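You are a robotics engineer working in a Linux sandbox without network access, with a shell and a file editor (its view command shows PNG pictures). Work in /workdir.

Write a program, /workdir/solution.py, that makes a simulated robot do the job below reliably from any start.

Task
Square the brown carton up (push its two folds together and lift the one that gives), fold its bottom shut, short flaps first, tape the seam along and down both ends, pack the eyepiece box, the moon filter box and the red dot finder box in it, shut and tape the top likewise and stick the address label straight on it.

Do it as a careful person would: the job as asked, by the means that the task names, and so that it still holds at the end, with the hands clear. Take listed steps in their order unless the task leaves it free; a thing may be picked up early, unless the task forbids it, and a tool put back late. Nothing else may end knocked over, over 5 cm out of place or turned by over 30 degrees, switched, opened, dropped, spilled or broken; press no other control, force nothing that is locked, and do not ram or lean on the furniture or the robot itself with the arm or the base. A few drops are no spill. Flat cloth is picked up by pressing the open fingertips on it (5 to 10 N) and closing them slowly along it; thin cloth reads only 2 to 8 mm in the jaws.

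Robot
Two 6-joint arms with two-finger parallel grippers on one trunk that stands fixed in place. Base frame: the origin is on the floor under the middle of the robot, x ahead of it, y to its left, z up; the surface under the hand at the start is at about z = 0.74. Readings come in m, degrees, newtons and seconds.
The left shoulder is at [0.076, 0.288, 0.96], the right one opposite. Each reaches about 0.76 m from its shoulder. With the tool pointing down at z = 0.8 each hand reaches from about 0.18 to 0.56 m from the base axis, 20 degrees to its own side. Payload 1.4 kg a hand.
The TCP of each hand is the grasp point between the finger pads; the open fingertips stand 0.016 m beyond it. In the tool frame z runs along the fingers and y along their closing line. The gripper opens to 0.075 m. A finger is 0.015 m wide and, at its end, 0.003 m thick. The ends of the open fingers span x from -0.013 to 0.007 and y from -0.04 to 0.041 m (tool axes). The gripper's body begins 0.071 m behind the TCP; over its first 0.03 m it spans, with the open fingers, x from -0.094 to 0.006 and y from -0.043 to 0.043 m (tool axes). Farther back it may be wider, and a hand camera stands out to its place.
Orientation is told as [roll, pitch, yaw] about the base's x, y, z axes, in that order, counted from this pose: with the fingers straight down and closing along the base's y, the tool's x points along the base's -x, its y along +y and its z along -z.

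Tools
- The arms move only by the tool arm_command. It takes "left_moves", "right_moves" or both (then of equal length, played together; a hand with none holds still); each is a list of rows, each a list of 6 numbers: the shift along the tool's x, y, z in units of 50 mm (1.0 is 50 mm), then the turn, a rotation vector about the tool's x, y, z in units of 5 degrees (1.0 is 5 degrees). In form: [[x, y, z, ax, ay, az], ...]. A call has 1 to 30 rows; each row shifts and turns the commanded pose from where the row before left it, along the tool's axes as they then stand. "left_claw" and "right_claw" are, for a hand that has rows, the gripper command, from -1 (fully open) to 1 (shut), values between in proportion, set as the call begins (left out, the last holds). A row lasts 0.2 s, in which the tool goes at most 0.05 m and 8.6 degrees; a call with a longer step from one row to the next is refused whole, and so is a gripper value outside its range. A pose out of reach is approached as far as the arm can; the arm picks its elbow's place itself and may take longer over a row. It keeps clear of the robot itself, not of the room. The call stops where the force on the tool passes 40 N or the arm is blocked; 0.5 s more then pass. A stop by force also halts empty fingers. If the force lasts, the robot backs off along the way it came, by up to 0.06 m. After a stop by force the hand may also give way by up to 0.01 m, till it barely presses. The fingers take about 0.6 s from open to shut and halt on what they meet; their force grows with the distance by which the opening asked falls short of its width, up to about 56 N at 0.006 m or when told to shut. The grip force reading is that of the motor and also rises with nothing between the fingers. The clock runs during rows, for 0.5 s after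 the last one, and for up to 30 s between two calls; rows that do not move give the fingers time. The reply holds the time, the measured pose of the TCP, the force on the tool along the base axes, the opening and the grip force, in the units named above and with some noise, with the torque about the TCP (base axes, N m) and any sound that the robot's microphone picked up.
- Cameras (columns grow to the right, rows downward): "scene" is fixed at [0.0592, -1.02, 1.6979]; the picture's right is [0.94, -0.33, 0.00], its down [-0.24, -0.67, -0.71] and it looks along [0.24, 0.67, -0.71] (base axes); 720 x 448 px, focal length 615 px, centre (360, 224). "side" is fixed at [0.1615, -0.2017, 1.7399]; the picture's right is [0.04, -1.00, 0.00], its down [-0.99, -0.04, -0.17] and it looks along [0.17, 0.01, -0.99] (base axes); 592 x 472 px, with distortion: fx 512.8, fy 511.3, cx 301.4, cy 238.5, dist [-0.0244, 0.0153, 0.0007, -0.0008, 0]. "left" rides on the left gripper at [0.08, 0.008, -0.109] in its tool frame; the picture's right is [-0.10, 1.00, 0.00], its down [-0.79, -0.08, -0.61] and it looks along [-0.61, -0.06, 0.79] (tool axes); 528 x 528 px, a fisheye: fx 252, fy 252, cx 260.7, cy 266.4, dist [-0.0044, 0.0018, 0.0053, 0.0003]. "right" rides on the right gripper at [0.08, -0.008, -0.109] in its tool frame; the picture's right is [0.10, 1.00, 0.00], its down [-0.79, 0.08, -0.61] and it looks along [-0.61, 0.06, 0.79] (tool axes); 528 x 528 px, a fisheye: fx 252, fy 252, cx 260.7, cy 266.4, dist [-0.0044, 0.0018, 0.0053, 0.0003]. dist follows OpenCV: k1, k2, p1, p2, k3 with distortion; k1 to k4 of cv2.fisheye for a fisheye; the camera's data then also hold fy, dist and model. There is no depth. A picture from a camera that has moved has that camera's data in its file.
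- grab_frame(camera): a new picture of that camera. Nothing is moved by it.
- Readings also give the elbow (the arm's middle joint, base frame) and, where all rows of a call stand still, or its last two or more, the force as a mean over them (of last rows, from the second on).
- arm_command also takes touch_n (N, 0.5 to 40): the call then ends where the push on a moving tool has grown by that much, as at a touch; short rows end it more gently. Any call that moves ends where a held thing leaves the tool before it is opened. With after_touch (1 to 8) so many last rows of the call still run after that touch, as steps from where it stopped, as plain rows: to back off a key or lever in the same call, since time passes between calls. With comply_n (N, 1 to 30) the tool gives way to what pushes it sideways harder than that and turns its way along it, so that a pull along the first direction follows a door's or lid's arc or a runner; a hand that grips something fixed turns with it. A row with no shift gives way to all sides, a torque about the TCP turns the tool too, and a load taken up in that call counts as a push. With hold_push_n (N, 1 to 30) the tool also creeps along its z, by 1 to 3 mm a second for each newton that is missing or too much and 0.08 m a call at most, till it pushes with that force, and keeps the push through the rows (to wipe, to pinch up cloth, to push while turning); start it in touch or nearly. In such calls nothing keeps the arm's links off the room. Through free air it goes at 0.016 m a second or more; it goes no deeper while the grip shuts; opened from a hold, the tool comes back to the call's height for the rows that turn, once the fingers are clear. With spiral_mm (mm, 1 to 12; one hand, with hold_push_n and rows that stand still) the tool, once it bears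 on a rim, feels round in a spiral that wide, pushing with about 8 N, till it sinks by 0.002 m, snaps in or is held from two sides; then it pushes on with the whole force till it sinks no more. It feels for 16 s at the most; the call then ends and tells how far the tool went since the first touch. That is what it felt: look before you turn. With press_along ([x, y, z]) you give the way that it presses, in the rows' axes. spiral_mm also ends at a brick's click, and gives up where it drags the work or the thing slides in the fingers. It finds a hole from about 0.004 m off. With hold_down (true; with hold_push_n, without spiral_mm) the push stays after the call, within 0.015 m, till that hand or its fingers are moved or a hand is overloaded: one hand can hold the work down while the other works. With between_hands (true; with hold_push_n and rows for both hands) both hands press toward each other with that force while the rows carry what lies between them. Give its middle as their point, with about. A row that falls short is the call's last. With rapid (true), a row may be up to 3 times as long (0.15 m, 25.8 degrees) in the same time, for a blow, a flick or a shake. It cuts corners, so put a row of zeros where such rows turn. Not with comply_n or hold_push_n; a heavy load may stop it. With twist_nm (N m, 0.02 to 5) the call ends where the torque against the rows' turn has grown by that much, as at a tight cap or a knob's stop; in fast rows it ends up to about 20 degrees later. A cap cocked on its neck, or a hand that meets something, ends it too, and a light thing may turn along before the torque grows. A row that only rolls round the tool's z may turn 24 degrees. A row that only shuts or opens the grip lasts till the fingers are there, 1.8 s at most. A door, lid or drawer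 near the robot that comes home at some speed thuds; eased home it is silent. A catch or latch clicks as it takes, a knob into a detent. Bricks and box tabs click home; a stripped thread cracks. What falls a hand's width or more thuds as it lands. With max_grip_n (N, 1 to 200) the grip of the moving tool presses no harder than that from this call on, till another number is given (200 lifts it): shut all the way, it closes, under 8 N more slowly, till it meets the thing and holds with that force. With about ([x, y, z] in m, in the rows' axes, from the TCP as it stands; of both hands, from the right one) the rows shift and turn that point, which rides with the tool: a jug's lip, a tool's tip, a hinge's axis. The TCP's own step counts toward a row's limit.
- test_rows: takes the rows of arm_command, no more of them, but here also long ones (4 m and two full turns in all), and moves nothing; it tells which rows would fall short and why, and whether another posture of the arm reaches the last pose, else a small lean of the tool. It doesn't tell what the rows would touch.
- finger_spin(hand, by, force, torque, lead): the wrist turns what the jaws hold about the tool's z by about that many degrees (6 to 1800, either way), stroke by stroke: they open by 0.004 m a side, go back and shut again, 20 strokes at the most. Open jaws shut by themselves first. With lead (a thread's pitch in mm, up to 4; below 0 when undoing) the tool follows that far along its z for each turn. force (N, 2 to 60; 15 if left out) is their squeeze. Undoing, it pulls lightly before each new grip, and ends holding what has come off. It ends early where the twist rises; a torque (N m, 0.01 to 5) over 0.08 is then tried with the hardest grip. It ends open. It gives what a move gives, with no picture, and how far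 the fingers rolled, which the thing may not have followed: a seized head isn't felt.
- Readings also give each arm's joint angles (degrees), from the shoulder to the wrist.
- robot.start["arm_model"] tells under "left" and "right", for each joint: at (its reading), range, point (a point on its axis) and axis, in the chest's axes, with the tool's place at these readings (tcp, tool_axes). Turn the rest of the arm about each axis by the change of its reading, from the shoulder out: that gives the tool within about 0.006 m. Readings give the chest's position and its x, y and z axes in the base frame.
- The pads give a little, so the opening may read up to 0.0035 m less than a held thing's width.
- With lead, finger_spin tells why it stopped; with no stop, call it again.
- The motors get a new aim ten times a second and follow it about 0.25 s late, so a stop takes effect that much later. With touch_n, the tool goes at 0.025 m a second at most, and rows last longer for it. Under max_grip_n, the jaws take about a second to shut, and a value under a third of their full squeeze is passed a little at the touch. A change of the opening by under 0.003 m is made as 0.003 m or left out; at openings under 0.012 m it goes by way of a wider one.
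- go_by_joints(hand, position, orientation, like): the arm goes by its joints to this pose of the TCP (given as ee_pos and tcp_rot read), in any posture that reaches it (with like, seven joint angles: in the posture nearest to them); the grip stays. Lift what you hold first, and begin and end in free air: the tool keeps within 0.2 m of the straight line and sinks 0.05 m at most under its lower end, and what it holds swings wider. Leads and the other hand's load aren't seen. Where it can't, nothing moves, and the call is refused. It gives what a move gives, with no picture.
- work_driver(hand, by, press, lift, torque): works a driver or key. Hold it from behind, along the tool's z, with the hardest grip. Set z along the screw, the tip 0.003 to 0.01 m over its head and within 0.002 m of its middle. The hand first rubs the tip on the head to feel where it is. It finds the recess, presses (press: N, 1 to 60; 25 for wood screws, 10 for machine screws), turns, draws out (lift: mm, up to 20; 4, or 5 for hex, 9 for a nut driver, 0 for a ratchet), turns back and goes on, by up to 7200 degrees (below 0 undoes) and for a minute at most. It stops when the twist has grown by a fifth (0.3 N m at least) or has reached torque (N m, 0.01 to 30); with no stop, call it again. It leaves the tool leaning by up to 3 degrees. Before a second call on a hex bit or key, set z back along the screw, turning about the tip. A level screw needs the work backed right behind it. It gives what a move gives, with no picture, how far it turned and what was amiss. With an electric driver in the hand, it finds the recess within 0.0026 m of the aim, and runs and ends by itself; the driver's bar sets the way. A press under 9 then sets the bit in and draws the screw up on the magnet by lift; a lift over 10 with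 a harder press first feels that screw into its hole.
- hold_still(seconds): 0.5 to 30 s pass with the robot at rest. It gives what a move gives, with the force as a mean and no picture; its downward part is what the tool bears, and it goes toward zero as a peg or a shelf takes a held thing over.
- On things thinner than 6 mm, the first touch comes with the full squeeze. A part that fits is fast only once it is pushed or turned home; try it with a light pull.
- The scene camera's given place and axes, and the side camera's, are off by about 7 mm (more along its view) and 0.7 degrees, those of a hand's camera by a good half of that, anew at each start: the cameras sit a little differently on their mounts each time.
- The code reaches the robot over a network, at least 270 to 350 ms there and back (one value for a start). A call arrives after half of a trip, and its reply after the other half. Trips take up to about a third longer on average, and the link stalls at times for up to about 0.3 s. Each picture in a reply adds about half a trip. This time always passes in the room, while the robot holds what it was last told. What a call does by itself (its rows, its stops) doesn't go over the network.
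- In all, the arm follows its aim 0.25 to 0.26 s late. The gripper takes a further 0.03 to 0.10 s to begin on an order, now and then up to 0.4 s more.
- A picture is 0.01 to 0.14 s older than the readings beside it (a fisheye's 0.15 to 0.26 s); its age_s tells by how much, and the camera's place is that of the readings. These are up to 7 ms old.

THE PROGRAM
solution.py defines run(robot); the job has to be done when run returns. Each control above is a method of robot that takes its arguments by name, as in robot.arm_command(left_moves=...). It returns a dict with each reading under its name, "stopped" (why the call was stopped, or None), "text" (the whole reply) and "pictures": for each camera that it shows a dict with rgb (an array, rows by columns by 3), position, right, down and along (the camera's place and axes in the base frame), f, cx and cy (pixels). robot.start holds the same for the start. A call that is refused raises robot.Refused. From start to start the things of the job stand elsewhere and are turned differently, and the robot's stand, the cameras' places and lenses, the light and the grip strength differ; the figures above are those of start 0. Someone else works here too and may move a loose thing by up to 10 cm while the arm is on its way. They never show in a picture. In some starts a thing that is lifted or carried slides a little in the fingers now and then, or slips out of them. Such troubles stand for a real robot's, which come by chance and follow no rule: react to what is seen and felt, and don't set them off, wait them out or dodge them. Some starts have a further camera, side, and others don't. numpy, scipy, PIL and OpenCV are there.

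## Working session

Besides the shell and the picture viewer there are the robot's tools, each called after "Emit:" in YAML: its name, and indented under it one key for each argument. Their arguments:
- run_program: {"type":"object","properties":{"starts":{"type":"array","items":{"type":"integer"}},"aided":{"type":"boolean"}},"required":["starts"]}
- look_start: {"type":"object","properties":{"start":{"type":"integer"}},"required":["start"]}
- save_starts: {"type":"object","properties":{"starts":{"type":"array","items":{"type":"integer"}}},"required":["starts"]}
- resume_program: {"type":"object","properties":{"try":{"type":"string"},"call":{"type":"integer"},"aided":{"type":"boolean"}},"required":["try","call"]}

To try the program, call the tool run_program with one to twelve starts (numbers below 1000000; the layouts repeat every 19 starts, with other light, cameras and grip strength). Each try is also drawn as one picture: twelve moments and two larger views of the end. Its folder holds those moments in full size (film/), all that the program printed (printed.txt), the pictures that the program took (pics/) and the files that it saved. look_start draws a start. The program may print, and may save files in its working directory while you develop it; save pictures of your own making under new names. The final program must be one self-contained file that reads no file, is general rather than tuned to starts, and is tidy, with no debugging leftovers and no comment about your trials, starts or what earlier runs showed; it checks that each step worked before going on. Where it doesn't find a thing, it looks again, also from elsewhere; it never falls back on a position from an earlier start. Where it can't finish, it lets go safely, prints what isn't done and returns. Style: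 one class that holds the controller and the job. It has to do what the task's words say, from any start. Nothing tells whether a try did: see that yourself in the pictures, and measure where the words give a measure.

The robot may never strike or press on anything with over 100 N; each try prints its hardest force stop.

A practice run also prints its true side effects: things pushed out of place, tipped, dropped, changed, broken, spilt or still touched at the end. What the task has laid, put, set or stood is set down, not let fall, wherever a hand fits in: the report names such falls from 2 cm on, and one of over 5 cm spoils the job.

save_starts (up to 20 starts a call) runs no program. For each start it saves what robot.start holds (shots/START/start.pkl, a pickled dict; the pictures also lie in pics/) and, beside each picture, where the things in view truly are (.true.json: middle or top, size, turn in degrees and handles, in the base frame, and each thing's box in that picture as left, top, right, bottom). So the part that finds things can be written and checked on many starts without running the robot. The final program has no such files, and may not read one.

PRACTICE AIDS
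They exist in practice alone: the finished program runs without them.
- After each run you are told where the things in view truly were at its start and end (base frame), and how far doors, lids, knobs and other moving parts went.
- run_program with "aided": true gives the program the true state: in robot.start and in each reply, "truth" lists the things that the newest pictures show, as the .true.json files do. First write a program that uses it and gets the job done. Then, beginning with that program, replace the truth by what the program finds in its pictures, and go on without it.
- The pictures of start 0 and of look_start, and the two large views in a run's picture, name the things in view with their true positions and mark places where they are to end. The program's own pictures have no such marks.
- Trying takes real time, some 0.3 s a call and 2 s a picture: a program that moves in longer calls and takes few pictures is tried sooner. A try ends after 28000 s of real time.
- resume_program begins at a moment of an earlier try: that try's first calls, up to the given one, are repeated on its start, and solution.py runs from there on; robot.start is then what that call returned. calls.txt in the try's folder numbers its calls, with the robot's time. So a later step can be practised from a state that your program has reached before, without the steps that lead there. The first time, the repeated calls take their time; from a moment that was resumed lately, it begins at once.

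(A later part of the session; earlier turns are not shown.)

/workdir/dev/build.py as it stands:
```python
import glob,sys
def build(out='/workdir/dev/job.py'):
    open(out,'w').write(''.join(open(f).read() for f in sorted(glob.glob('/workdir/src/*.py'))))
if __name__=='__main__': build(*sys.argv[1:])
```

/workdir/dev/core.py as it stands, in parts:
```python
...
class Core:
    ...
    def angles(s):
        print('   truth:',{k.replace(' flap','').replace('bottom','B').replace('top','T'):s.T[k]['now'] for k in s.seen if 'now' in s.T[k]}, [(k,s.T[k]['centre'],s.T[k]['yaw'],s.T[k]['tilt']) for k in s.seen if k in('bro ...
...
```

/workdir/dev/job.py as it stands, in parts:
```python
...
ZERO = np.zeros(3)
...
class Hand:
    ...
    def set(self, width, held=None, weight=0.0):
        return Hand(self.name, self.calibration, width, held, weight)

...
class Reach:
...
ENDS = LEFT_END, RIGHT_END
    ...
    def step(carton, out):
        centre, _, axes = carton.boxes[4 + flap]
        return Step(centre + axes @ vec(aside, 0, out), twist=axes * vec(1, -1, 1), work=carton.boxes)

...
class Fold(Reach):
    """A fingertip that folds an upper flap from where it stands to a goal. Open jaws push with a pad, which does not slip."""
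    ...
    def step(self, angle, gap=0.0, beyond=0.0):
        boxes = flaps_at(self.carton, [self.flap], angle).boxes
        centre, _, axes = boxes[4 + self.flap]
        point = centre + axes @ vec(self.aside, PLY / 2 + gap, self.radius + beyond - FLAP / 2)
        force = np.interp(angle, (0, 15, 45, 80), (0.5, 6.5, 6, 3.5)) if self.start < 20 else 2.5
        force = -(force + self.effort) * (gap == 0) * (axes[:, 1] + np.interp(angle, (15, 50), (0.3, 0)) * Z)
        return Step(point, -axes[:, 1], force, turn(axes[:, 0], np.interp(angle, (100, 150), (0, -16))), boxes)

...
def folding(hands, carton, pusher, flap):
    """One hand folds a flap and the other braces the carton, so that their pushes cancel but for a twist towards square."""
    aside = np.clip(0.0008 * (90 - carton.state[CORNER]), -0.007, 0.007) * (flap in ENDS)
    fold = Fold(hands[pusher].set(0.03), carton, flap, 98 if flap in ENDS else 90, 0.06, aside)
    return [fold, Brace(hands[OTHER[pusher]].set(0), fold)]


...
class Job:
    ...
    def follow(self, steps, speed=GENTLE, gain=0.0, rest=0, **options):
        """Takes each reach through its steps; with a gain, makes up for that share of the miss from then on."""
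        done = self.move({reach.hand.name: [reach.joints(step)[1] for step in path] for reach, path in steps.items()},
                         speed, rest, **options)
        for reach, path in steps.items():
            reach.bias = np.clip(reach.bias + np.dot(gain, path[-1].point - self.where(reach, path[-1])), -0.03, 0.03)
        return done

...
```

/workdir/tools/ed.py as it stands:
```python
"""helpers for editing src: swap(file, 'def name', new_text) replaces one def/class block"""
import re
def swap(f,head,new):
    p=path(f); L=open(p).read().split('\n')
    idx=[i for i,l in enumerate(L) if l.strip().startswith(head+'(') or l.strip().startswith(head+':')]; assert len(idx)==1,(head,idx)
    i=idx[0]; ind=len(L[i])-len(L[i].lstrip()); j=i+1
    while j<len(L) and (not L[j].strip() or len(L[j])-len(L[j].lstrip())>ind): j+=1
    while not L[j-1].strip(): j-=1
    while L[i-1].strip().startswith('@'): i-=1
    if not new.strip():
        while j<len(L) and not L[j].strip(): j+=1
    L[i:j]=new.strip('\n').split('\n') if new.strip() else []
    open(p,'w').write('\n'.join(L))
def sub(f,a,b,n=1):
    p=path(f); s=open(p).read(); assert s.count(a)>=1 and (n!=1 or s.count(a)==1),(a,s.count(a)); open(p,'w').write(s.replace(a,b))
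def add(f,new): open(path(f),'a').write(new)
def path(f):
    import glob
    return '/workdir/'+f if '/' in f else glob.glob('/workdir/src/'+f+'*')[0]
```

```bash
cd /workdir && sed -n 255,292p src/g_job.py; cat src/c_vision.py; cat src/d_planning.py
```

```text
        boxes, options = self.boxes("carton"), []
        pivot, upright = vec(0, 0.035, -0.02), start.changed(slice(6), station.state[:6] - 180 * np.eye(6)[3])
        for x, y, yaw in itertools.product(np.arange(0.46, 0.59, 0.015), np.arange(-0.24, -0.03, 0.02), (-90, -80, -70, -60)):
            end = start.changed(slice(6), (x, y, GROUND + WIDTH / 2, yaw, 0, 90))
            if self.inside_edge(end, 0.105, 0.126) > 0.01:
                options.append((((x - 0.48) / 0.03) ** 2 + ((y - start.centre[1]) / 0.07) ** 2 + ((yaw + 75) / 20) ** 2, end))

        def rate(end):
            poses = laying(start, end)
            lack = max(0.03 - min(self.room(pose, "carton") for pose in poses[1::2]), 0)
            cost = (lack / 0.008) ** 2 + (plan(squeezing(self.hands, poses, pivot, 0.7), boxes) if lack < 0.022 else np.inf)
            return cost + self.raising_cost(upright, end) if cost < FEASIBLE else np.inf

        end = self.rated(options, rate, 30)[1]
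        if end:
            self.swing(laying(start, end), pivot)
            self.track(end, instead=standing)
        else:
            self.shift(self.remembered(self.station, STANDING))
        if not self.lies():
            raise Unfinished("the carton does not lie yet")

    # ------------------------------------------------------------ flaps

    def bend(self, ways, seconds):
        """Takes the fingertips round with their flaps, harder where those lag, and after some seconds back. Returns the angle felt."""
        reaches = self.best_way(ways)
        folds = [reach for reach in reaches if isinstance(reach, Fold)]
        self.begin(*reaches)
        self.settle({reach: reach.steps[1] for reach in reaches})
        angles, goal, wall = [np.mean([fold.start for fold in folds])], folds[0].goal, self.carton.boxes[folds[0].flap].axes
        lead = angles[0] - 8
        for fold in folds:
            fold.effort = 0.0
        while angles[-1] < goal - 4 and (len(angles) < 7 or angles[-1] > angles[-6] + 5):
            lead = min(lead + 16, angles[-1] + 16, goal)
            steps = {reach: reach.step(lead) for reach in reaches}
            if not self.follow({reach: [step] for reach, step in steps.items()}, 0.06):

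# ---------------------------------------------------------------- pictures

COLOURS = {"blue": (200, 245, 0.35), "green": (100, 170, 0.3), "orange": (16, 29, 0.7), "red": (-15, 14, 0.5)}
FAINT_EDGE, AREA = 0.025, 0.3
ON_TABLE = vec(0.01, 0.01, 0, 5)


def sample(image, pixels):
    flat = np.float32(pixels).reshape(-1, 2)
    grid = np.vstack([flat, np.zeros((-len(flat) % 512 + 512, 2), np.float32)]).reshape(-1, 512, 2)
    values = cv2.remap(image, grid, None, cv2.INTER_LINEAR).reshape(-1, *image.shape[2:])
    return values[:len(flat)].reshape(pixels.shape[:-1] + image.shape[2:])


def blur(image, sigma):
    return cv2.GaussianBlur(image, (0, 0), sigma)


def gradients(image):
    return [cv2.Sobel(image, -1, dx, 1 - dx, ksize=3, scale=1 / 8).reshape(*image.shape[:2], -1) for dx in (1, 0)]


class View:
    """A picture and its camera, whose true pose differs from the given one by a shift and a rotation vector."""

    def __init__(self, name, picture, joints):
        self.name, self.rgb, self.joints = name, picture["rgb"], joints
        self.fisheye = picture.get("model") == "fisheye"
        self.lens = vec(*picture.get("dist", [0] * 5))
        self.focus = vec(picture["f"], picture.get("fy", picture["f"]))
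        self.middle = vec(picture["cx"], picture["cy"])
        self.given_eye = vec(*picture["position"])
        self.given_axes = Rotation.from_matrix(np.column_stack([picture[k] for k in ("right", "down", "along")]))
        self.error = np.zeros(6)
        self.gradient = gradients(blur(np.log(np.float32(self.rgb) + 15), 0.7))
        self.free, self.last_mask, self.last_field = None, {}, {}

    def hsv(self):
        return cv2.split(cv2.cvtColor(blur(np.float32(self.rgb) / 255, 0.7), cv2.COLOR_RGB2HSV))

    @property
    def eye(self):
        return self.given_eye + self.error[:3]

    @property
    def axes(self):
        return (Rotation.from_rotvec(self.error[3:]) * self.given_axes).as_matrix()

    def nudged(self, step):
        other = copy.copy(self)
        other.error = self.error + step
        return other

    def project(self, points):
        x, y, z = np.moveaxis((points - self.eye.astype(points.dtype)) @ self.axes.astype(points.dtype), -1, 0)
        k = self.lens.astype(points.dtype)
        if self.fisheye:
            radius = np.hypot(x, y) + 1e-9
            angle = np.arctan2(radius, z)
            scale = angle * np.polyval([k[3], k[2], k[1], k[0], 1], angle * angle) / radius
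            x, y = x * scale, y * scale
        else:
            x, y = x / np.maximum(z, 0.01), y / np.maximum(z, 0.01)
            square = np.minimum(x * x + y * y, 2)
            scale = np.polyval([k[4], k[1], k[0], 1], square) + 2 * k[2] * y + 2 * k[3] * x
            x, y = x * scale + k[3] * square, y * scale + k[2] * square
        return np.stack([x, y], -1) * self.focus.astype(points.dtype) + self.middle.astype(points.dtype)

    def rays(self, pixels):
        """Directions, in the camera's own axes, that fall on the pixels."""
        guess = (pixels - self.middle) / self.focus
        for _ in range(6):
            angle = norm(guess)[:, None] if self.fisheye else np.arctan(norm(guess))[:, None]
            rays = np.hstack([unit(guess) * np.sin(angle), np.cos(angle)])
            guess = guess + (pixels - self.project(self.eye + rays @ self.axes.T)) / self.focus
        return rays

    def mask(self, centres, radii):
        """Marks the pixels that are neither outside the lens's circle nor covered by the spheres."""
        self.free = np.zeros(self.rgb.shape[:2], np.uint8)
        self.free[4:-4, 4:-4] = 1
        if self.fisheye:
            self.free[norm(np.moveaxis(np.indices(self.free.shape)[::-1], 0, -1) - self.middle) > 1.07 * self.focus[0]] = 0
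        far = norm(centres - self.eye)
        shown = (far > radii + 0.025) & ((centres - self.eye) @ self.axes[:, 2] > 0.1 * far)
        for (u, v), size in zip(self.project(centres[shown]), radii[shown] / far[shown] * self.focus[0]):
            cv2.circle(self.free, (int(u), int(v)), int(1.1 * size + 7), 0, -1)

    def sees(self, points, boxes=()):
        seen = sample(self.free, self.project(points)) > 0
        seen[seen] = ~hidden(points[seen], self.eye, boxes)
        return seen

    def sees_edges(self, edges, boxes):
        facing = dot(edges[:, 2:], (self.eye - edges[:, 0])[:, None]).max(1) > 0
        facing[facing] = self.sees(edges[facing, 0], boxes)
        return facing

    def coloured(self, colour):
        if colour not in self.last_mask:
            self.last_mask.clear()
            hue, saturation, value = self.hsv()
            if colour == "white":
                mask = (saturation < 0.27) & (value > 0.6 * np.percentile(value, 98))
            else:
                low, high, least = COLOURS[colour]
                mask = ((hue - low) % 360 < high - low) & (saturation > least) & (value > 0.08)
            self.last_mask[colour] = cv2.morphologyEx(np.float32(mask), cv2.MORPH_CLOSE, np.ones((5, 5), np.uint8))
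        return self.last_mask[colour]

    def crossings(self, points, ways):
        """Pixels of edge points and the directions across their edges."""
        pixels = self.project(points)
        return pixels, unit(self.project(points + 0.002 * ways) - pixels)[..., ::-1] * np.float32((1, -1))

    def edge_fit(self, points, ways, colour, sigma):
        """How well the picture's edges, smeared by sigma pixels, run through the points along their ways."""
        if (colour, sigma) not in self.last_field:
            self.last_field.clear()
            across, down = gradients(0.3 * blur(self.coloured(colour), 1)) if colour else self.gradient
            weight = self.free / ((across ** 2 + down ** 2).sum(2) + 2 * FAINT_EDGE ** 2)
            field = np.dstack([(across ** 2 - down ** 2).sum(2) * weight, 2 * (across * down).sum(2) * weight])
            self.last_field[colour, sigma] = (blur(field, sigma) - blur(field, 3 * sigma)) * sigma
        pixels, normals = self.crossings(points, ways)
        field = sample(self.last_field[colour, sigma], pixels)
        nx, ny = normals[..., 0], normals[..., 1]
        return field[..., 0] * (nx * nx - ny * ny) + field[..., 1] * 2 * nx * ny

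    def nearest_edges(self, pixels, normals, reach):
        """Offset along each normal to the likeliest edge within reach, and its strength from 0 to 1."""
        offsets = np.arange(-reach - 1, reach + 1.1, 0.5 if reach < 4 else 1.0)
        tangents = normals[:, ::-1] * vec(1, -1)
        spots = (pixels[:, None, None] + offsets[:, None, None] * normals[:, None, None]
                 + vec(-3, 0, 3)[:, None] * tangents[:, None, None])
        gx, gy = (sample(image, spots) for image in self.gradient)
        nx, ny = np.float32(normals.T)[..., None, None, None]
        steep = np.maximum(norm((gx * nx + gy * ny).mean(2)) - 0.7 * norm(gx * ny - gy * nx).mean(2), 0)
        steep *= sample(self.free, spots[:, :, 1])
        before, here, after = steep[:, :-2], steep[:, 1:-1], steep[:, 2:]
        strength = ((here >= before) & (here > after)) * here ** 2 / (here ** 2 + FAINT_EDGE ** 2)
        strength *= np.exp(-0.5 * (offsets[1:-1] / (0.6 * reach)) ** 2)
        vertex = 0.5 * (before - after) / np.minimum(before - 2 * here + after, -1e-9) * (offsets[1] - offsets[0])
        best = np.arange(len(pixels)), strength.argmax(1)
        return offsets[1:-1][best[1]] + np.clip(vertex[best], -1, 1), strength[best]


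class Calibration:
    """For each arm the joints' offsets and the camera's mounting error, then the fixed camera's error."""

    FIRST = {LEFT: 0, RIGHT: 12, "scene": 24}

    def __init__(self):
        arm = np.r_[np.radians([1.5, 3, 3, 3.5, 2, 3]), [0.003, 0.003, 0.004], np.radians([0.35] * 3)]
        self.mean = np.zeros(30)
        self.spread = np.diag(np.r_[arm, arm, [0.007] * 3, np.radians([0.6] * 3)] ** 2)
        for hand in HANDS:  # Amid the workspace the offsets turn the tool but hardly shift it.
            arm, effect = forward(hand, inverse(hand, vec(0.3, 0.15 * SIDE[hand], 0.93), TOOL_DOWN)), np.zeros((3, 30))
            effect[:, self.FIRST[hand]:][:, :6] = levers(arm, arm.tcp).T
            self.update(effect, np.zeros(3), 0.003 ** 2 * np.eye(3))

    def offsets(self, hand):
        return self.mean[self.FIRST[hand]:][:6]

    def effect(self, view):
        """How the view's error depends on the calibration."""
        rows, first = np.zeros((6, 30)), self.FIRST[view.name]
        if view.name in HANDS:
            arm = forward(view.name, view.joints)
            rows[:, first:first + 6] = np.hstack([levers(arm, view.given_eye), arm.spindles]).T
            rows[:, first + 6:first + 12] = np.kron(np.eye(2), arm.axes)
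        else:
            rows[:, first:] = np.eye(6)
        return rows

    def update(self, effect, observed, noise):
        gain = self.spread @ effect.T @ np.linalg.inv(effect @ self.spread @ effect.T + noise)
        self.mean = self.mean + gain @ (observed - effect @ self.mean)
        self.spread = self.spread - gain @ effect @ self.spread

    def learn_mounting(self, views):
        """Finds the open fingertips, which stay dark in all pictures of one hand's camera."""
        view = views[0].nudged(-views[0].error)
        arm = forward(view.name, view.joints)
        brightest = np.max([each.hsv()[2] for each in views], 0)
        mounting = self.effect(view) * (np.arange(30) % 12 >= 6)
        for side in (-1, 1):
            tip = arm.tcp + arm.axes @ vec(0.007, side * (OPEN / 2 + 0.0015), TIP)
            expected = view.project(tip)
            u, v = expected.astype(int) - 28
            patch = cv2.resize(brightest[v:v + 72, u:u + 56], None, fx=4, fy=4, interpolation=cv2.INTER_CUBIC)
            dark = patch < (np.percentile(patch, 5) + np.percentile(patch[:80], 15)) / 2
            labels = cv2.connectedComponents(np.uint8(dark))[1]
            rows, columns = np.nonzero(labels == np.argmax(np.bincount(labels[-1], dark[-1])))
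            found = vec(u + columns[rows < rows.min() + 8].mean() / 4 - 0.4, v + rows.min() / 4 - 1.2)
            if norm(found - expected) < 24:
                slopes = np.column_stack([view.nudged(step).project(tip) - expected for step in 1e-5 * np.eye(6)]) / 1e-5
                self.update(slopes @ mounting, found - expected, 0.7 ** 2 * np.eye(2))


class Sight:
    """Pictures of one unchanged scene, and what is known about their cameras' errors."""

    def __init__(self, views, calibration):
        self.views = views
        self.effect = np.vstack([calibration.effect(view) for view in views])
        slack = [np.r_[[0.0015] * 3, [0.005] * 3] * (1 if view.name in HANDS else 0.2) for view in views]
        self.slack = np.diag(np.concatenate(slack) ** 2)
        self.certainty = np.linalg.inv(self.effect @ calibration.spread @ self.effect.T + self.slack)
        self.errors = self.effect @ calibration.mean
        self.views = self.with_errors(self.errors)

    def with_errors(self, errors):
        return [view.nudged(error - view.error) for view, error in zip(self.views, errors.reshape(-1, 6))]

    def teach(self, calibration):
        calibration.update(self.effect, self.errors, self.slack)

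    @staticmethod
    def solve(certainty, drift, slopes, misses, weights, scale):
        """One robust Gauss-Newton step; drift is how far the unknowns already are from their prior."""
        step = np.zeros(len(drift))
        for _ in range(4):
            weighted = slopes.T * (weights / (1 + ((misses - slopes @ step) / scale) ** 2) ** 2)
            total = weighted @ slopes + certainty
            step = np.linalg.solve(total, weighted @ misses - certainty @ drift)
        return step, total

    def tie(self):
        """Turns the views so that the rays to the same features meet."""
        finder, features, pairs = cv2.SIFT_create(900, contrastThreshold=0.015), [], []
        for view in self.views:
            points, looks = finder.detectAndCompute(cv2.cvtColor(view.rgb, cv2.COLOR_RGB2GRAY),
                                                    cv2.erode(view.free, np.ones((7, 7), np.uint8)))
            pixels = vec(*[point.pt for point in points]) - 0.25
            features.append((pixels, view.rays(pixels), np.sqrt(looks / looks.sum(1, keepdims=True))))
        for (i, a), (j, b) in itertools.combinations(enumerate(features), 2):
            unlike = 1 - a[2] @ b[2].T
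            match, two = unlike.argmin(1), np.partition(unlike, 1, axis=1)[:, :2]
            good = (two[:, 0] < 0.6 * two[:, 1]) & (unlike.argmin(0)[match] == np.arange(len(match)))
            good &= norm(a[0] - b[0][match]) > 5
            if good.any() and norm(self.views[i].eye - self.views[j].eye) > 0.05:
                pairs.append((i, j, a[1][good], b[1][match[good]]))
< truncated lines 282-378 >
...ges. Returns the things and how much of each one's outline was found."""
        outlines = [Outline(thing, 0.009) for thing in things]
        free = [np.flatnonzero(spread) for spread in spreads]
        firsts = np.cumsum([len(self.errors)] + [len(indices) for indices in free])
        prior = np.concatenate([self.errors] + [thing.state[indices] for thing, indices in zip(things, free)])
        certainty = np.diag(np.concatenate([0 * self.errors] + [vec(*s)[i] ** -2 for s, i in zip(spreads, free)]))
        certainty[:firsts[0], :firsts[0]] = self.certainty
        unknowns = prior
        for reach in reaches:
            views = self.with_errors(unknowns[:firsts[0]])
            boxes = [box for thing in things for box in thing.boxes] + list(others)
            slopes, misses, weights, scores = [], [], [], []
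            for thing, outline, indices, first in zip(things, outlines, free, firsts):
                edges, found = outline.of(thing), [[0] * 10]
                moved = [outline.of(thing.changed(i, thing.state[i] + 1e-5))[:, 0] for i in indices]
                for k, view in enumerate(views):
                    seen = view.sees_edges(edges, boxes)
                    if seen.sum() < 5:
                        continue
                    points = edges[seen, 0]
                    pixels, normals = view.crossings(points, edges[seen, 1])
                    zoom = np.clip(view.focus[0] / np.median(norm(points - view.eye)) / 800, 1, 2.2)
                    miss, strength = view.nearest_edges(pixels, normals, round(reach * zoom))
                    slope = np.zeros((len(points), len(prior)))
                    for column, step in enumerate(1e-5 * np.eye(6), 6 * k):
                        slope[:, column] = dot(view.nudged(step).project(points) - pixels, normals) / 1e-5
                    for column, places in enumerate(moved, first):
                        slope[:, column] = dot(view.project(places[seen]) - pixels, normals) / 1e-5
                    slopes.append(slope / zoom)
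                    misses.append(miss / zoom)
                    weights.append(strength * 0.3)
                    found.append(strength)
                scores.append(np.concatenate(found).mean())
            if not slopes:
                return things, scores
            step, total = self.solve(certainty, unknowns - prior, np.vstack(slopes), np.concatenate(misses),
                                     np.concatenate(weights), reach / 2.5)
            unknowns = unknowns + step
            things = [thing.changed(i, unknowns[first:][:len(i)]) for thing, i, first in zip(things, free, firsts)]
        if keep:
            self.errors = unknowns[:firsts[0]]
            self.certainty = np.linalg.inv(np.linalg.inv(total)[:firsts[0], :firsts[0]])
            self.views = self.with_errors(self.errors)
        return things, scores

    def locate(self, guesses, spans, spread=ON_TABLE, others=(), count=3):
        """The best fit of a thing within (x, y, yaw) of one of the guesses, and its score."""
        likely = sorted((pair for guess in guesses for pair in self.search(guess, spans, others, count)), key=lambda pair: -pair[0])
        found = []
        for _, guess in likely[:count]:
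            (thing,), (score,) = self.fit([guess], [spread], others)
            if thing.colour:
                score *= min(1, 0.2 + self.share(thing.face, thing.colour, thing.boxes + list(others)))
            found.append((thing, score))
        return max(found, key=lambda pair: pair[1])



# ---------------------------------------------------------------- planning

ZERO = np.zeros(3)
JOINT_TRAVEL = vec(0.45, 0.4, 0.3, 0.33, 0.33, 0.3)
FEASIBLE = 30
MOST_LAG = 0.15  # The robot takes an arm that trails its command by much more for blocked.
GRIPPER = 68  # So many of an arm's spheres are the gripper, which the robot keeps wide of its trunk.

# The point to be at. With a way, the fingertips lead along it; work holds the boxes of the thing being worked on.
Step = namedtuple("Step", "point way force twist work", defaults=(None, ZERO, np.eye(3), ()))


def orientations(step, spins):
    """Orientations of the tool, evenly spread between straight down and level."""
    return np.concatenate([turn(heading(azimuth), lean) @ turn(Z, np.arange(0, 360, 360 / spins)) @ TOOL_DOWN
                           for lean in np.arange(0, 89, step)
                           for azimuth in np.linspace(0, 360, max(1, int(360 * sin(lean) / step)), endpoint=False)])


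ANY = orientations(9, 24)
ANY_LEAN = np.degrees(np.arccos(np.minimum(-ANY[:, 2, 2], 1)))


def apart(axes, other):
    """The angle between orientations."""
    return np.degrees(np.arccos(np.clip(((axes * other).sum((-1, -2)) - 1) / 2, -1, 1)))


def clearance(spheres, boxes):
    """The gap from each of an arm's spheres to the boxes. The last eight, above the elbow, can only meet the other arm."""
    centres, radii = spheres
    gaps = distance(centres, boxes) - radii
    gaps[..., -8:] = 1
    return gaps


def between_spheres(own, other):
    """For each of the own spheres the gap to the nearest of the others."""
    (a, own_radii), (b, other_radii) = own, other
    a, b = np.float32(a), np.float32(b)
    gaps = b @ np.swapaxes(-2 * a, -1, -2)
    gaps += dot(a, a)[..., None, :]
    gaps += dot(b, b)[..., None]
    np.sqrt(np.abs(gaps, out=gaps), out=gaps)
    gaps -= np.float32(other_radii)[:, None]
    return gaps.min(-2) - own_radii


def forearm(spheres):
    """The spheres of the forearm and the elbow, which the robot keeps clear of its other arm even in commanded poses."""
    return spheres[0][..., -17:-8, :], spheres[1][-17:-8]


class Hand:
    """A hand with its opening and what it holds: a thing, given in the tool's frame, of some weight."""

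    def __init__(self, name, calibration, width=0.0, held=None, weight=0.0):
        self.name, self.calibration, self.width, self.held, self.weight = name, calibration, width, held, weight
        self.tool = hand_spheres(name, width)
        if held:
            self.tool = np.vstack([self.tool, np.insert(held.points, 3, 0.002, 1)])

    def set(self, width, held=None, weight=0.0):
        return Hand(self.name, self.calibration, width, held, weight)

    def spheres(self, joints):
        return arm_spheres(self.name, joints, self.tool)

    def order(self, joints):
        """The readings to ask for, so that the joints truly stand so under the load."""
        if self.held:
            arm = forward(self.name, joints)
            joints = joints + levers(arm, arm.tcp + arm.axes @ self.held.centre) @ Z * self.weight / JOINT_STIFFNESS
        return joints - self.calibration.offsets(self.name)


class Reach:
    """A hand that is to pass through steps, in one of the orientations offered, with a point of its tool."""

    def __init__(self, hand, steps, offered, dislike=0, at=ZERO, berth=0.012):
        self.hand, self.steps, self.offered, self.at, self.berth = hand, steps, offered, at, berth
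        self.dislike = dislike + np.zeros(len(offered))
        self.axes, self.bias, self.cost = offered[0] if len(offered) == 1 else None, ZERO, np.inf

    def prefer(self, joints):
        """Prefers the orientations in which the first step is a short way from these joint angles."""
        way = norm((self.joints(self.steps[0], self.offered)[0] - joints) * JOINT_TRAVEL)
        self.dislike = self.dislike + np.nan_to_num(way / 0.6) ** 2

    def shun(self, failed):
        """Dislikes the orientations near those of reaches in which this hand has failed."""
        for reach in failed:
            if reach.hand.name == self.hand.name and reach.axes is not None:
                self.dislike = self.dislike + 6 * np.exp(-(apart(self.offered, reach.axes) / 25) ** 2)

    def move_with(self, thing, moved):
        """Shifts and turns the steps along with a thing."""
        twist = moved.axes @ thing.axes.T
        self.steps = [step._replace(point=moved.centre + twist @ (step.point - thing.centre), twist=twist @ step.twist)
                      for step in self.steps]

    def working_point(self, step, axes):
        return axes @ self.at if step.way is None else fingertip(axes, step.way, self.hand.width)

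    def joints(self, step, axes=None):
        """The joint angles at the step, and those from which the soft joints give way to them under its force.

        In the orientation that was chosen, the hand may fall a little short of the step or of its force."""
        chosen, point = axes is None, step.point + self.bias
        axes = step.twist @ (self.axes if chosen else axes)
        joints = inverse(self.hand.name, point - self.working_point(step, axes), axes, 0.02 * chosen)
        rates = levers(forward(self.hand.name, joints), point)
        give = rates @ step.force / JOINT_STIFFNESS
        return joints, joints + (give / max(norm(give @ rates) / MOST_LAG, 1) if chosen else give)

    def strain(self):
        """What each orientation costs by dislike, by nearness to the joints' limits and by giving way."""
        cost, fit = np.full(len(self.offered), np.inf), np.flatnonzero(self.dislike < FEASIBLE)
        room, lag = np.full(len(fit), 90.0), np.zeros(len(fit))
        for step in self.steps:
            joints, pushing = self.joints(step, self.offered[fit])
            order = self.hand.order(pushing)
            room = np.minimum(room, np.minimum(leeway(self.hand.order(joints)), leeway(order) + 3))
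            lag = np.maximum(lag, norm(forward(self.hand.name, order).tcp - forward(self.hand.name, joints).tcp))
            fit, room, lag = fit[room > 4], room[room > 4], lag[room > 4]
        cost[fit] = self.dislike[fit] + (np.maximum(18 - room, 0) / 6) ** 2 + (np.maximum(lag - 0.085, 0) / 0.022) ** 2
        return cost

    def postures(self, step, axes):
        """The arm's spheres at the step as it truly stands and as it is commanded."""
        joints, pushing = self.joints(step, axes)
        return self.hand.spheres(joints), self.hand.spheres(self.hand.order(pushing))

    def crowding(self, index, axes, boxes, others):
        """By how much the hand comes too near to the boxes, the work and the other arm at a step, for each orientation."""
        step = self.steps[min(index, len(self.steps) - 1)]
        spheres, commanded = self.postures(step, axes)
        berth = np.clip(0.13 * norm(spheres[0] - step.point) - 0.003, -0.003, self.berth)
        berth[..., -17:] = np.minimum(berth[..., -17:], 0.012)
        lacks = [berth - clearance(spheres, boxes + list(step.work)), 0.024 - clearance(commanded, TRUNK)[..., :GRIPPER]]
        for other, other_commanded in (places[min(index, len(places) - 1)] for places in others):
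            lacks += [self.berth - between_spheres(spheres, other), 0.012 - between_spheres(forearm(commanded), other_commanded),
                      0.012 - between_spheres(commanded, forearm(other_commanded))]
        return np.hstack(lacks).max(1, initial=0)

    def choose(self, strain, boxes, others):
        """The least cost and its orientation. Those that can no longer win are dropped step by step."""
        order, best = np.argsort(strain), (FEASIBLE, None)
        for chunk in np.split(order, [8, 40, *range(168, len(order), 256)]):
            cost = strain[chunk]
            for index in reversed(range(max(len(places) for places in [self.steps] + others))):
                chunk, cost = chunk[cost < best[0] - 0.05], cost[cost < best[0] - 0.05]
                if not len(chunk):
                    break
                cost = np.maximum(cost, strain[chunk] + (self.crowding(index, self.offered[chunk], boxes, others) / 0.003) ** 2)
            else:
                best = min(best, (cost.min(), self.offered[chunk[cost.argmin()]]), key=lambda pair: pair[0])
        return best


def plan(reaches, boxes, parked=()):
    """Gives each reach its orientation and returns the cost, which is infinite if they cannot be done."""
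    strains, least = {reach: reach.strain() for reach in reaches}, np.inf
    for order in itertools.permutations(reaches):
        others, choices = [[(spheres, spheres)] for spheres in parked], {}
        for reach in order:
            cost, axes = reach.choose(strains[reach], boxes, others)
            if axes is None:
                break
            choices[reach] = cost, axes
            others.append([reach.postures(step, axes) for step in reach.steps])
        if not choices:
            break
        if len(choices) == len(reaches) and sum(cost for cost, _ in choices.values()) < least:
            least = sum(cost for cost, _ in choices.values())
            for reach in reaches:
                reach.cost, reach.axes = choices[reach]
    return least


def resampled(path, count):
    lengths = np.r_[0, np.cumsum(norm(np.diff(path, axis=0) * JOINT_TRAVEL) + 1e-9)]
    return np.transpose([np.interp(np.linspace(0, lengths[-1], count), lengths, joint) for joint in np.transpose(path)])


def route(hand, start, goal, boxes, other, berth, detour):
    """Joint angles that lead the hand through free air from start to goal, or None."""
    def gaps(joints):
        spheres = hand.spheres(joints)
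        return spheres[0], np.minimum(clearance(spheres, boxes), between_spheres(spheres, other))

    def free(joints):
        centres, gap = gaps(joints)
        needed = np.min([0.1 * norm(centres - place) + room - 0.004 for place, room in ends], 0)
        return (gap > np.minimum(needed, berth)).all(-1)

    ends, nodes, chance = [gaps(start), gaps(goal)], [], np.random.default_rng(0)
    for arm in (forward(hand.name, start), forward(hand.name, goal)):
        for back, up in ((0.04, 0), (0.09, 0), (0, 0.05), (0, 0.11), (0, 0.18), (0.05, 0.05), (0.07, 0.12)):
            nodes.append(inverse(hand.name, arm.tcp - back * arm.axes[:, 2] + up * Z, arm.axes))
    high = [nodes[3], nodes[10], start, goal, inverse(hand.name, vec(0.3, 0.3 * SIDE[hand.name], 1.05), TOOL_DOWN)]
    high = np.array([node for node in high if np.isfinite(node).all()])
    scatter = chance.dirichlet(np.full(len(high), 0.5), 240) @ high + chance.normal(0, detour, (240, 6))
    nodes = np.vstack([nodes, scatter])
    nodes = nodes[leeway(hand.order(nodes)) > 3]
    nodes = np.vstack([start, goal, nodes[free(nodes)][:int(300 * detour)]])
    lengths, checked = norm((nodes[:, None] - nodes) * JOINT_TRAVEL) + 0.03, set()
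    while len(checked) < 2000 * detour:
        before, path = dijkstra(lengths, indices=1, return_predecessors=True)[1], [0]
        if before[0] < 0:
            break
        while path[-1] != 1:
            path.append(before[path[-1]])
        for edge in zip(path, path[1:]):
            if edge not in checked:
                checked.add(edge)
                if not free(np.linspace(*nodes[list(edge)], int(lengths[edge] / 0.018) + 2)).all():
                    lengths[edge] = lengths[edge[::-1]] = np.inf
                    break
        else:
            return nodes[path]
    return None
```

```bash
cd /workdir && cat dev/devjob.py dev/wrapper.py dev/replay.py; cat tools/dry.sh
```

```text
"""Development wrapper: logging, saved views, checkpoints."""
import sys, os, pickle, time, json, resource
sys.path.insert(0,'/workdir/dev')
from job import *
np.set_printoptions(precision=3,suppress=True,linewidth=200)
def mm(v,k=1000): return ','.join(f'{x*k:.0f}' for x in np.ravel(v))
import ctypes,fcntl,gc
LIBC=ctypes.CDLL(None); HELD=[]
def release():
    LIBC.malloc_trim(0)
    while HELD: HELD.pop().close()
def acquire():
    fs=[open(f'/tmp/lock{i}','w') for i in range(3)]
    for f in fs:
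        try: fcntl.flock(f,fcntl.LOCK_EX|fcntl.LOCK_NB); HELD.append(f); return
        except OSError: pass
    f=fs[os.getpid()%3]; fcntl.flock(f,fcntl.LOCK_EX); HELD.append(f)
class Dev(Job):
    def __init__(s,robot):
        s.fake=type(robot).__name__=='Fake'; s.n=0; s.T={}; s.last={}; s.t0=time.process_time(); s.w0=time.time(); s.stage=None; s.scores=[]
        s.resumed=robot.start.get('time',1)>0.01 and os.path.exists('/workdir/dev/resume.txt')
        if s.resumed:
            tr,n=open('/workdir/dev/resume.txt').read().split(); s.__dict__.update(pickle.load(open(f'/workdir/runs/{tr}/state{n}.pkl','rb'))); s.robot=robot; s.last={}
            s.fake=type(robot).__name__=='Fake'; s.t0=time.process_time(); s.w0=time.time()
            if 'left_ee_pos' in robot.start: s.reading=robot.start
            [s.__dict__.setdefault(k,v) for k,v in dict(load=None,begun=(),failed=(),misses=[],chosen={},fallen=set()).items()]
        else: super().__init__(robot)
        s.absorb(s.reading); s.changes()
    def absorb(s,r):
        s.seen=[]
        for t in r.get('truth') or []: k=t['name'].replace('brown carton ',''); s.T[k]=t; s.seen.append(k)
    def call(s,control,**k):
        if not s.fake: release()
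        if control=='arm_command' and s.__dict__.pop('looked',0): gc.collect()
        if control=='grab_frame': s.looked=1
        try: r=super().call(control,**k)
        finally:
            if not s.fake and control=='grab_frame' and k['camera']=='scene' and s.n<20: acquire()
        s.n+=1; s.absorb(r)
        if not s.fake:
            with open('log.pkl','ab') as f: pickle.dump((s.n,control,dict(s.aim),{k:v for k,v in r.items() if k!='pictures'}),f)
            if control=='arm_command':
                s.note(s.state(),False)
                for l in r['text'].split('\n'):
                    if not l.startswith(('time','left_','right_','chest','left joints allow','right joints allow','stops so far')): s.note('     > '+l[:200],'rip' not in l)
        return r
    def note(s,txt,show=True):
        if show and (s.fake or txt.startswith(('UNFIN','CRASH','  label'))): print(txt)
        if not s.fake:
            with open('trace.txt','a') as f: f.write(txt+'\n')
    def caller(s):
        f=sys._getframe(1); o=[]
        while f: o.append(f.f_code.co_name); f=f.f_back
        return [n for n in o if n not in('caller','state','call','move','follow','carry_on','<genexpr>','withdraw','begin','approach','<dictcomp>')][0][:6]
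    def state(s):
        o=f'[{s.n}] {s.reading["time"]:.0f} {s.caller()}'
        for h in HANDS:
            a=s.arm(h); e=forward(h,s.read_joints(h)).tcp-forward(h,s.aim[h]).tcp
            o+=f' |{h[0]} {mm(a.tcp)} e{mm(e)} F{mm(s.reading[h+"_force"],1)} w{s.reading[h+"_grip_width"]*1000:.0f}'
        for h in HANDS:
            H=s.hands[h].held; nm=H and (H.parts is gun_parts and 'red tape gun' or H.colour is None and 'address label' or [k for k,v in GOODS.items() if v[1]==H.colour][:1] and [k for k,v in GOODS.items() if v[1]==H.colour][0])
            if nm and nm in s.seen:
                a=s.arm(h); t=s.T[nm]; o+=' held '+mm((vec(*t['centre'])-a.tcp)@a.axes-H.centre)
                if 'handles' in t: o+=' hd '+mm((vec(*t['handles'][0])-a.tcp)@a.axes-H.centre-H.axes@vec(-.093,-.018,0))
        return o+' '+s.changes()
    def changes(s):
        o=[]
        for k in s.seen:
            t=s.T[k]
            if k in('inside','back wall') or 'centre' not in t: continue
            v=(round(t['now']),) if 'now' in t else (*[round(x*1000) for x in t['centre']],round(t.get('yaw',0)),t.get('tilt',0))
            n='W' if k.endswith('wall') else (k[0]+k.split()[1][0].upper() if 'now' in t else {'brown carton':'C','red tape gun':'G'}.get(k,k[:5]))
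            key=n if n=='W' else k
            if key not in s.last: s.last[key]=v
            if max(abs(a-b) for a,b in zip(v,s.last[key]))>1: o.append(n+'='+','.join(map(str,v))); s.last[key]=v
        return ' '.join(o)
    def view(s,camera):
        v=super().view(camera)
        if not s.fake:
            os.makedirs('my',exist_ok=True); p=dict(s.reading['pictures'][camera]); cv2.imwrite(f'my/{s.n:03d}_{camera}.png',p.pop('rgb')[...,::-1])
            pickle.dump((p,v.joints,v.readings,{k:s.T[k] for k in s.seen},s.things),open(f'my/{s.n:03d}_{camera}.pkl','wb'))
        return v
    def mark(s,stage):
        s.stage=stage; s.note(f'== {s.n} {stage} t={s.reading["time"]:.0f} cpu={time.process_time()-s.t0:.0f} wall={time.time()-s.w0:.0f} mem={resource.getrusage(0).ru_maxrss//1024}/{rss()}')
        s.save()
    def save(s):
        import ctypes; ctypes.CDLL('libc.so.6').malloc_trim(0)
        if s.fake and isinstance(s.stage,int): os.makedirs('/tmp/dry',exist_ok=True); pickle.dump(s,open(f'/tmp/dry/{s.robot.n}_{s.stage}.pkl','wb'))
        if not s.fake: pickle.dump({k:({a:b for a,b in v.items() if a!='pictures'} if k=='reading' else v) for k,v in s.__dict__.items() if k not in('robot','located')},open(f'state{s.n}.pkl','wb'))
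    def truth_carton(s):
        """centre, yaw and angles from the aided truth"""
        T=s.T; g=lambda k:vec(*T[k]['centre']); c=(g('brown carton')+g('back wall'))/2
        return c,T['brown carton']['yaw'],T['left wall']['now']
    def track(s,*g,**k):
        if s.fake:
            s.carton=g[0]; s.look(g[0].centre+.03*Z,k.get('sides',SIDES),k.get('away',.21)); return
        s.scores=[]
        try: return super().track(*g,**k)
        finally:
            try:
                c,yaw,W=s.truth_carton(); t=s.carton; fl={k[0]+k.split()[1][0].upper():round(v['now']) for k,v in s.T.items() if 'flap' in k and abs(v['now'])>4}
                s.note(f'  track {s.n} sc{mm(s.scores,100)} at {mm(t.centre)} y{t.yaw:.0f} err {mm(t.centre-c)} y{wrapped(t.yaw-yaw,180):.1f} W{t.state[6]:.0f}/{W:.0f} fl {mm(t.state[7:11],1)} {fl} guess {mm(t.centre-g[0].centre)} y{t.yaw-g[0].yaw:.0f}')
            except Exception as e: s.note(f'  track ? {e!r}')
            s.save()
    def find(s,name,hand):
        if s.fake:
            s.look(s.things[name].centre,{hand:SIDES[hand]},.17); g=s.gun_home or s.things['gun']
            class L:
                def odd(_,p,b): q=(p-g.centre)[:,:2]-(.09,-.15); q[:,0]=np.minimum(q[:,0],0); return p[abs(norm(q)-.035)<.002]
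            return L()
        try: return super().find(name,hand)
        finally: s.cmp('find',name); s.save()
    def aim_at(s,name,reach):
        if s.fake: s.settle({reach:reach.steps[0]}); return s.things[name]
        r=None
        try: r=super().aim_at(name,reach); return r
        finally: s.cmp(f'stayed {r is not None}',name,f' aim {mm((s.located[0].centre-s.things[name].centre)[:2])} y{s.located[0].yaw-s.things[name].yaw:.0f}')
    def stow(s,name):
        if s.fake:
            s.find(name,LEFT); s.lower_in(name); s.track(s.carton,sides={LEFT:Z}); s.misses.append(ZERO); del s.things[name]; return
        try: super().stow(name)
        finally:
            c,yaw,W=s.truth_carton(); A=turn(Z,s.carton.yaw+wrapped(yaw-s.carton.yaw,180)); t=s.T[name]
            s.note(f"  stowed {s.n} {name[:3]} sc{s.located[1]*100:.0f} seen {mm(s.misses[-1][:2]) if s.misses else ''} true {mm(((vec(*t['centre'])-c)@A)[:2])} z{(t['centre'][2]-TABLE)*1000:.0f} y{wrapped(t['yaw']-yaw,90):.0f} t{t.get('tilt',0)}")
    def cmp(s,what,name,more=''):
        t=s.things[name]; T=s.T.get({'gun':'red tape gun','feeder':'address label'}.get(name,name))
        s.note(f'  {what} {s.n} {name[:4]} sc{s.located[1]*100:.0f} at {mm(t.centre)} y{t.yaw:.0f}'+(f' err {mm(t.centre-T["centre"])} y{wrapped(t.yaw-T["yaw"],180):.1f}' if T else '')+more)
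    def grip(s,hand,*a):
        r=super().grip(hand,*a)
        if s.fake and hand.held: s.reading[hand.name+'_grip_width']=r=hand.width
        return r
    def check_hold(s):
        if not s.fake: super().check_hold()
    def find_carton(s,*a):
        r=super().find_carton(*a); s.scores.append(r[1]); return r
    def sight(s,views):
        t=super().sight(views); loc=t.locate
        def locate(*a,**k): r=loc(*a,**k); s.located=r; return r
        t.locate=locate; return t
    def taped(s):
        if s.fake: s.track(s.carton); return True
        red=Sight.redder; L=[]
        def spy(*a): L.append(red(*a)); return 1
        Sight.redder=spy; c=s.carton
        try: super().taped()
        finally: Sight.redder=red
        s.note('  taped '+mm(L,100)); return min(L)>.2
    def label_stayed(s,sight):
        if s.fake: return False
        r=super().label_stayed(sight); s.note(f'  shows {r}'); return r
    def check_label(s):
        if s.fake: return
        try: super().check_label()
        finally:
            t=s.T['address label'] if 'address label' in s.T else None; l,sc=s.located
            s.note(f'  label sc{sc:.2f} skew {wrapped(l.yaw-s.carton.yaw-90,180):.1f} at {mm((l.centre-s.carton.centre)@s.carton.axes)}'+(f' true skew {wrapped(t["yaw"]-s.T["brown carton"]["yaw"]-90,180):.1f} z{mm(t["foot_top_z"])}' if t else ''))
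    def survey(s):
        if s.fake:
            s.things.update(pickle.load(open('/workdir/dev/layouts.pkl','rb'))[s.robot.n%19]); c=s.things['sign'].centre+vec(-.385,.63,0)
            s.things.update(table=Thing(table_parts,c),wall=Thing(wall_parts,c)); return
        try: super().survey()
        finally:
            o='  survey'
            for k,n in(('eyepiece box',)*2,('gun','red tape gun'),('feeder','address label')):
                if n in s.T and k in s.things: o+=f' {k[:3]} {mm(s.things[k].centre[:2]-s.T[n]["centre"][:2])} y{wrapped(s.things[k].yaw-s.T[n]["yaw"],180):.0f}'
            if 'carton' in s.things: o+=f' car {mm((s.carton.centre-s.truth_carton()[0])[:2])} sign {mm(s.things["sign"].centre[:2])}'
            s.note(o)
    def inject(s,what):
        if s.fake or not os.path.exists('/workdir/dev/inject.json'): return False
        key=(what,s.stage); done=s.__dict__.setdefault('injected',set())
        if what in json.load(open('/workdir/dev/inject.json')).get(os.getcwd().split('start')[-1],'') and key not in done: done.add(key); s.note('INJECT '+what); return True
    def fold_short_flaps(s):
        if s.inject('spread'): s.bring_to_station(); s.spread()
        super().fold_short_flaps()
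    def bring_within_reach(s,end):
        if s.inject('shift'): s.shift(s.carton.changed(slice(4),s.carton.state[:4]+(-.02 if s.carton.centre[0]>.42 else .02,-.02,0,8)))
        super().bring_within_reach(end)
    def shift(s,t):
        s.note(f"  shift from {mm(s.carton.centre)} y{s.carton.yaw:.0f}"); super().shift(t)
    def begin(s,*reaches):
        d=lambda r:'-' if r.axes is None else f'{r.hand.name[0]}{r.cost:.1f}/t{np.degrees(np.arccos(-r.axes[2,2])):.0f}a{np.degrees(np.arctan2(-r.axes[1,2],-r.axes[0,2])):.0f}c{np.degrees(np.arctan2(r.axes[1,0],r.axes[0,0])):.0f}'
        s.note(f'  {s.n} {s.caller()} '+' '.join(map(d,reaches)),99>max(r.cost for r in reaches)>(4 if s.fake else 7))
        super().begin(*reaches)
    def face(s,*a):
        n=s.n; super().face(*a)
        if s.n==n: s.note(f'UNFIN no look {n} {s.caller()}')
    def follow(s,steps,*a,**k):
        if s.fake: steps={r:[x._replace(force=ZERO) for x in (p[:1] if s.caller()=='push_f' and len(p)==2 else p)] for r,p in steps.items()}
        return super().follow(steps,*a,**k)
    def go(s,first=None,last=99):
        """steps by index, from the one after the saved stage"""
        S=s.steps(); first=(s.stage+1 if isinstance(s.stage,int) else 0) if first is None else first
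        for i in range(first,min(last+1,len(S))):
            try:
                if not s.do(*S[i]): s.note(f'UNFINISHED {i} {S[i][0]}'); return False
            except Exception as e:
                import traceback; s.note(traceback.format_exc(),False); s.note(f'CRASH {i}: {e!r} at '+' < '.join(f'{f.name}:{f.lineno}' for f in traceback.extract_tb(e.__traceback__)[::-1][:4])); return False
            s.mark(i)
        return True
    def let_go(s):
        e=sys.exc_info()[1]; s.note(f'  let go at {s.n}',False)
        if not s.fake: print('   at',s.n)
        if s.fake: raise KeyError('dry')
        super().let_go()
    def swing(s,cartons,pivot,*a):
        s.note(f'  swing to {mm(cartons[-1].centre)} y{cartons[-1].yaw:.0f}'); super().swing(cartons,pivot,*a)
    def bend(s,ways,seconds):
        ang=Fold.angle
        def spy(f,p):
            a=ang(f,p)
            if not s.fake: s.note(f'[{s.n}]   est {a:.0f} eff {f.effort:.1f} bias {mm(f.bias@f.carton.boxes[f.flap].axes)}',False)
            return a
        Fold.angle=spy
        try: return super().bend(ways,seconds)
        finally: Fold.angle=ang
    def roll_onto_top(s,gun,*a):
        try: super().roll_onto_top(gun,*a)
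        except Unfinished:
            if not s.fake: raise
    def roll_off_top(s,gun,e):
        if s.fake: return s.roll(gun,[e])
        try: super().roll_off_top(gun,e)
        finally: s.note(f'  edge {s.n} bias {mm(gun.bias@s.carton.axes)}',False)
    def true_roller(s):
        T=s.T; g=lambda k:vec(*T[k]['centre'])
        c=(g('brown carton')+g('back wall'))/2; x=unit((g('left wall')-g('right wall'))*(X+Y)); x*=np.sign(x[1]); A=np.column_stack([x,np.cross(Z,x),Z]); c[2]=s.carton.centre[2]
        G=s.held(RIGHT).axes; gc=g('red tape gun'); w=vec(*T['red tape gun']['handles'][0])-gc
        G=Rotation.align_vectors([unit(w)],[unit(G@vec(-.093,-.018,0))])[0].as_matrix()@G
        return (gc+G@ROLLER-c)@A
    def line_up(s,*guns):
        if s.fake: s.face(s.where(guns[0],guns[0].steps[0])+.04*Z,{LEFT: heading(s.carton.yaw) + 0.8 * Z}, 0.2); return True
        s.save(); fit=Sight.fit; got=[]
        def spy(*a,**k): got[:]=fit(*a,**k); return tuple(got)
        H=s.held(RIGHT); r=H.centre+H.axes@ROLLER; Sight.fit=spy
        try: ok=super().line_up(*guns)
        finally: Sight.fit=fit
        (c,g),sc=got; b=(r-s.carton.centre)@s.carton.axes
        o=f'  lineup {s.n} sc{mm(sc,100)} seen {mm((g.centre-c.centre)@c.axes-b)} turn {mm(g.state[3:6],1)}'
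        if 'red tape gun' in s.T: o+=f' true {mm(s.true_roller()-b)}'
        s.note(o); return ok
    def fix(s,i,v): s.carton=s.carton.changed(i,v)
import sys; sys.path.insert(0,'/workdir/dev')
from devjob import *
def run(robot):
    j=Dev(robot); j.go(); print('stage',j.stage,'calls',j.n,'cpu',round(time.process_time()-j.t0),'wall',round(time.time()-j.w0))
"""offline access to the views that a run saved"""
import sys,glob,re; sys.path.insert(0,'/workdir/dev')
from devjob import *
from lab import overlay,grid
def job(run,n=None):
    S=sorted(int(re.findall(r'state(\d+)',f)[0]) for f in glob.glob(f'/workdir/runs/{run}/state*.pkl')); k=max([x for x in S if n is None or x<=n] or S[:1])
    j=Dev.__new__(Dev); j.__dict__.update(pickle.load(open(f'/workdir/runs/{run}/state{k}.pkl','rb'))); j.fake=True; j.__dict__.setdefault('chosen',{}); return j
def load(run,calls):
    vs=[];T={};things=None
    for c in calls:
        for f in glob.glob(f'/workdir/runs/{run}/my/{c:03d}_*.pkl'):
            p,q,rd,t,things=pickle.load(open(f,'rb')); p['rgb']=cv2.imread(f[:-3]+'png')[...,::-1].copy(); v=View(f[:-4].split('_')[-1],p,q); v.readings=rd; vs.append(v); T.update(t)
    return vs,T,things
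def looks(run): return [int(os.path.basename(f)[:3]) for f in sorted(glob.glob(f'/workdir/runs/{run}/my/*_scene.pkl'))]
#!/bin/sh
# dry.sh LAYOUTS_A LAYOUTS_B STEPS [width]
cd /workdir; python dev/dryrun.py $1 $3 > /tmp/o1 2>&1 &
python dev/dryrun.py $2 $3 > /tmp/o2 2>&1; wait
cat /tmp/o1 /tmp/o2 | grep -v "^==" | tr '\n' ' ' | sed -E 's/LAYOUT/\n/g; s/  */ /g; s#/t[0-9]+a-?[0-9]+c-?[0-9]+##g; s/ [0-9]+ ([a-z_]{3,6}) ([lr][0-9i])/ \1 \2/g' | cut -c1-${4:-300}
```

```bash
cd /workdir && cp -r src /tmp/src_084 && python - <<'E'
import sys; sys.path.insert(0,'tools')
from ed import *
sub('g',"""        for fold in folds:
            fold.effort = 0.0
        while""","""        for fold in folds:
            fold.effort = 0.0
        self.follow({reach: [reach.step(angles[0] + 5)._replace(force=ZERO)] for reach in reaches}, 0.06)
        while""")
sub('e',"""    fold = Fold(hands[pusher].set(0.03), carton, flap, 98 if flap in ENDS else 90, 0.06, aside)""",
"""    opening, goal, radius = (0.03, 98, 0.06) if flap in ENDS else (0.04, 90, 0.062)
    fold = Fold(hands[pusher].set(opening), carton, flap, goal, radius, aside)""")
E
python dev/build.py; cat dev/dryrun.py; ls /tmp/dry | head -50 | tr '\n' ' '; cat /tmp/lf2.py
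```

```text
"""python dev/dryrun.py LAYOUTS[:AFTER_STAGE] [LAST] - kinematic dry run"""
import sys; sys.path.insert(0,'/workdir/dev')
from fake import *; from devjob import *
def dry(n,stage):
    j=pickle.load(open(f'/tmp/dry/{n}_{stage}.pkl','rb')); j.__dict__.setdefault('chosen',{}); j.__dict__.setdefault('misses',[]); return j
if __name__=='__main__':
  for a in sys.argv[1].split(','):
    n,*st=map(int,a.split(':'))
    print('LAYOUT',n); j=dry(n,st[0]) if st else Dev(Fake(n)); j.t0=time.process_time(); ok=j.go(None,int(sys.argv[2]) if len(sys.argv)>2 else 99); print('->',ok,j.stage,round(j.reading['time']),j.n,round(time.process_time()-j.t0),flush=True)
0_0.pkl 0_1.pkl 0_10.pkl 0_11.pkl 0_12.pkl 0_13.pkl 0_14.pkl 0_15.pkl 0_16.pkl 0_17.pkl 0_18.pkl 0_2.pkl 0_3.pkl 0_4.pkl 0_5.pkl 0_6.pkl 0_7.pkl 0_8.pkl 0_9.pkl 10_0.pkl 10_1.pkl 10_10.pkl 10_11.pkl 10_12.pkl 10_13.pkl 10_14.pkl 10_15.pkl 10_16.pkl 10_17.pkl 10_18.pkl 10_2.pkl 10_3.pkl 10_4.pkl 10_5.pkl 10_6.pkl 10_7.pkl 10_8.pkl 10_9.pkl 11_0.pkl 11_1.pkl 11_10.pkl 11_11.pkl 11_2.pkl 11_3.pkl 11_4.pkl 11_5.pkl 11_6.pkl 11_7.pkl 11_8.pkl 11_9.pkl import re,glob,sys
for run in sorted(glob.glob('/workdir/runs/08[014]_start*')):
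    try: L=open(run+'/trace.txt').read().split('\n')
    except: continue
    stage=-1
    for i,l in enumerate(L):
        if l.startswith('=='): stage=int(l.split()[2])
        m=re.match(r'  (\d+) bend (\S+) (\S+)',l)
        if m and stage==3 and L[i-1].startswith('=='):
            h=m.group(2)[0]; rows=[]
            for x in L[i+1:]:
                if x.startswith('  track'): break
                q=re.match(r'\[\d+\] \d+ (\w+) .*\|'+h+r' (-?\d+),(-?\d+),(-?\d+) e(-?\d+),(-?\d+),(-?\d+) F(-?\d+),(-?\d+),(-?\d+)',x)
                if q: a=re.search(r'bB=(-?\d+)',x); rows.append((q.group(1),*map(int,q.groups()[1:]),a and a.group(1)))
            c=[r for r in rows if r[0]=='close_']; b=[r for r in rows if r[0]=='bend']
            print(run[-3:],m.group(2)[4:].ljust(14),'z',' '.join(f'{r[3]}({r[6]})' for r in c).ljust(27),'|',' '.join(f'{r[3]}({r[6]}){r[-1] or ""}' for r in b[:5]),'n',len(b),re.search(r"'bB': (\d+)",x).group(1))
```

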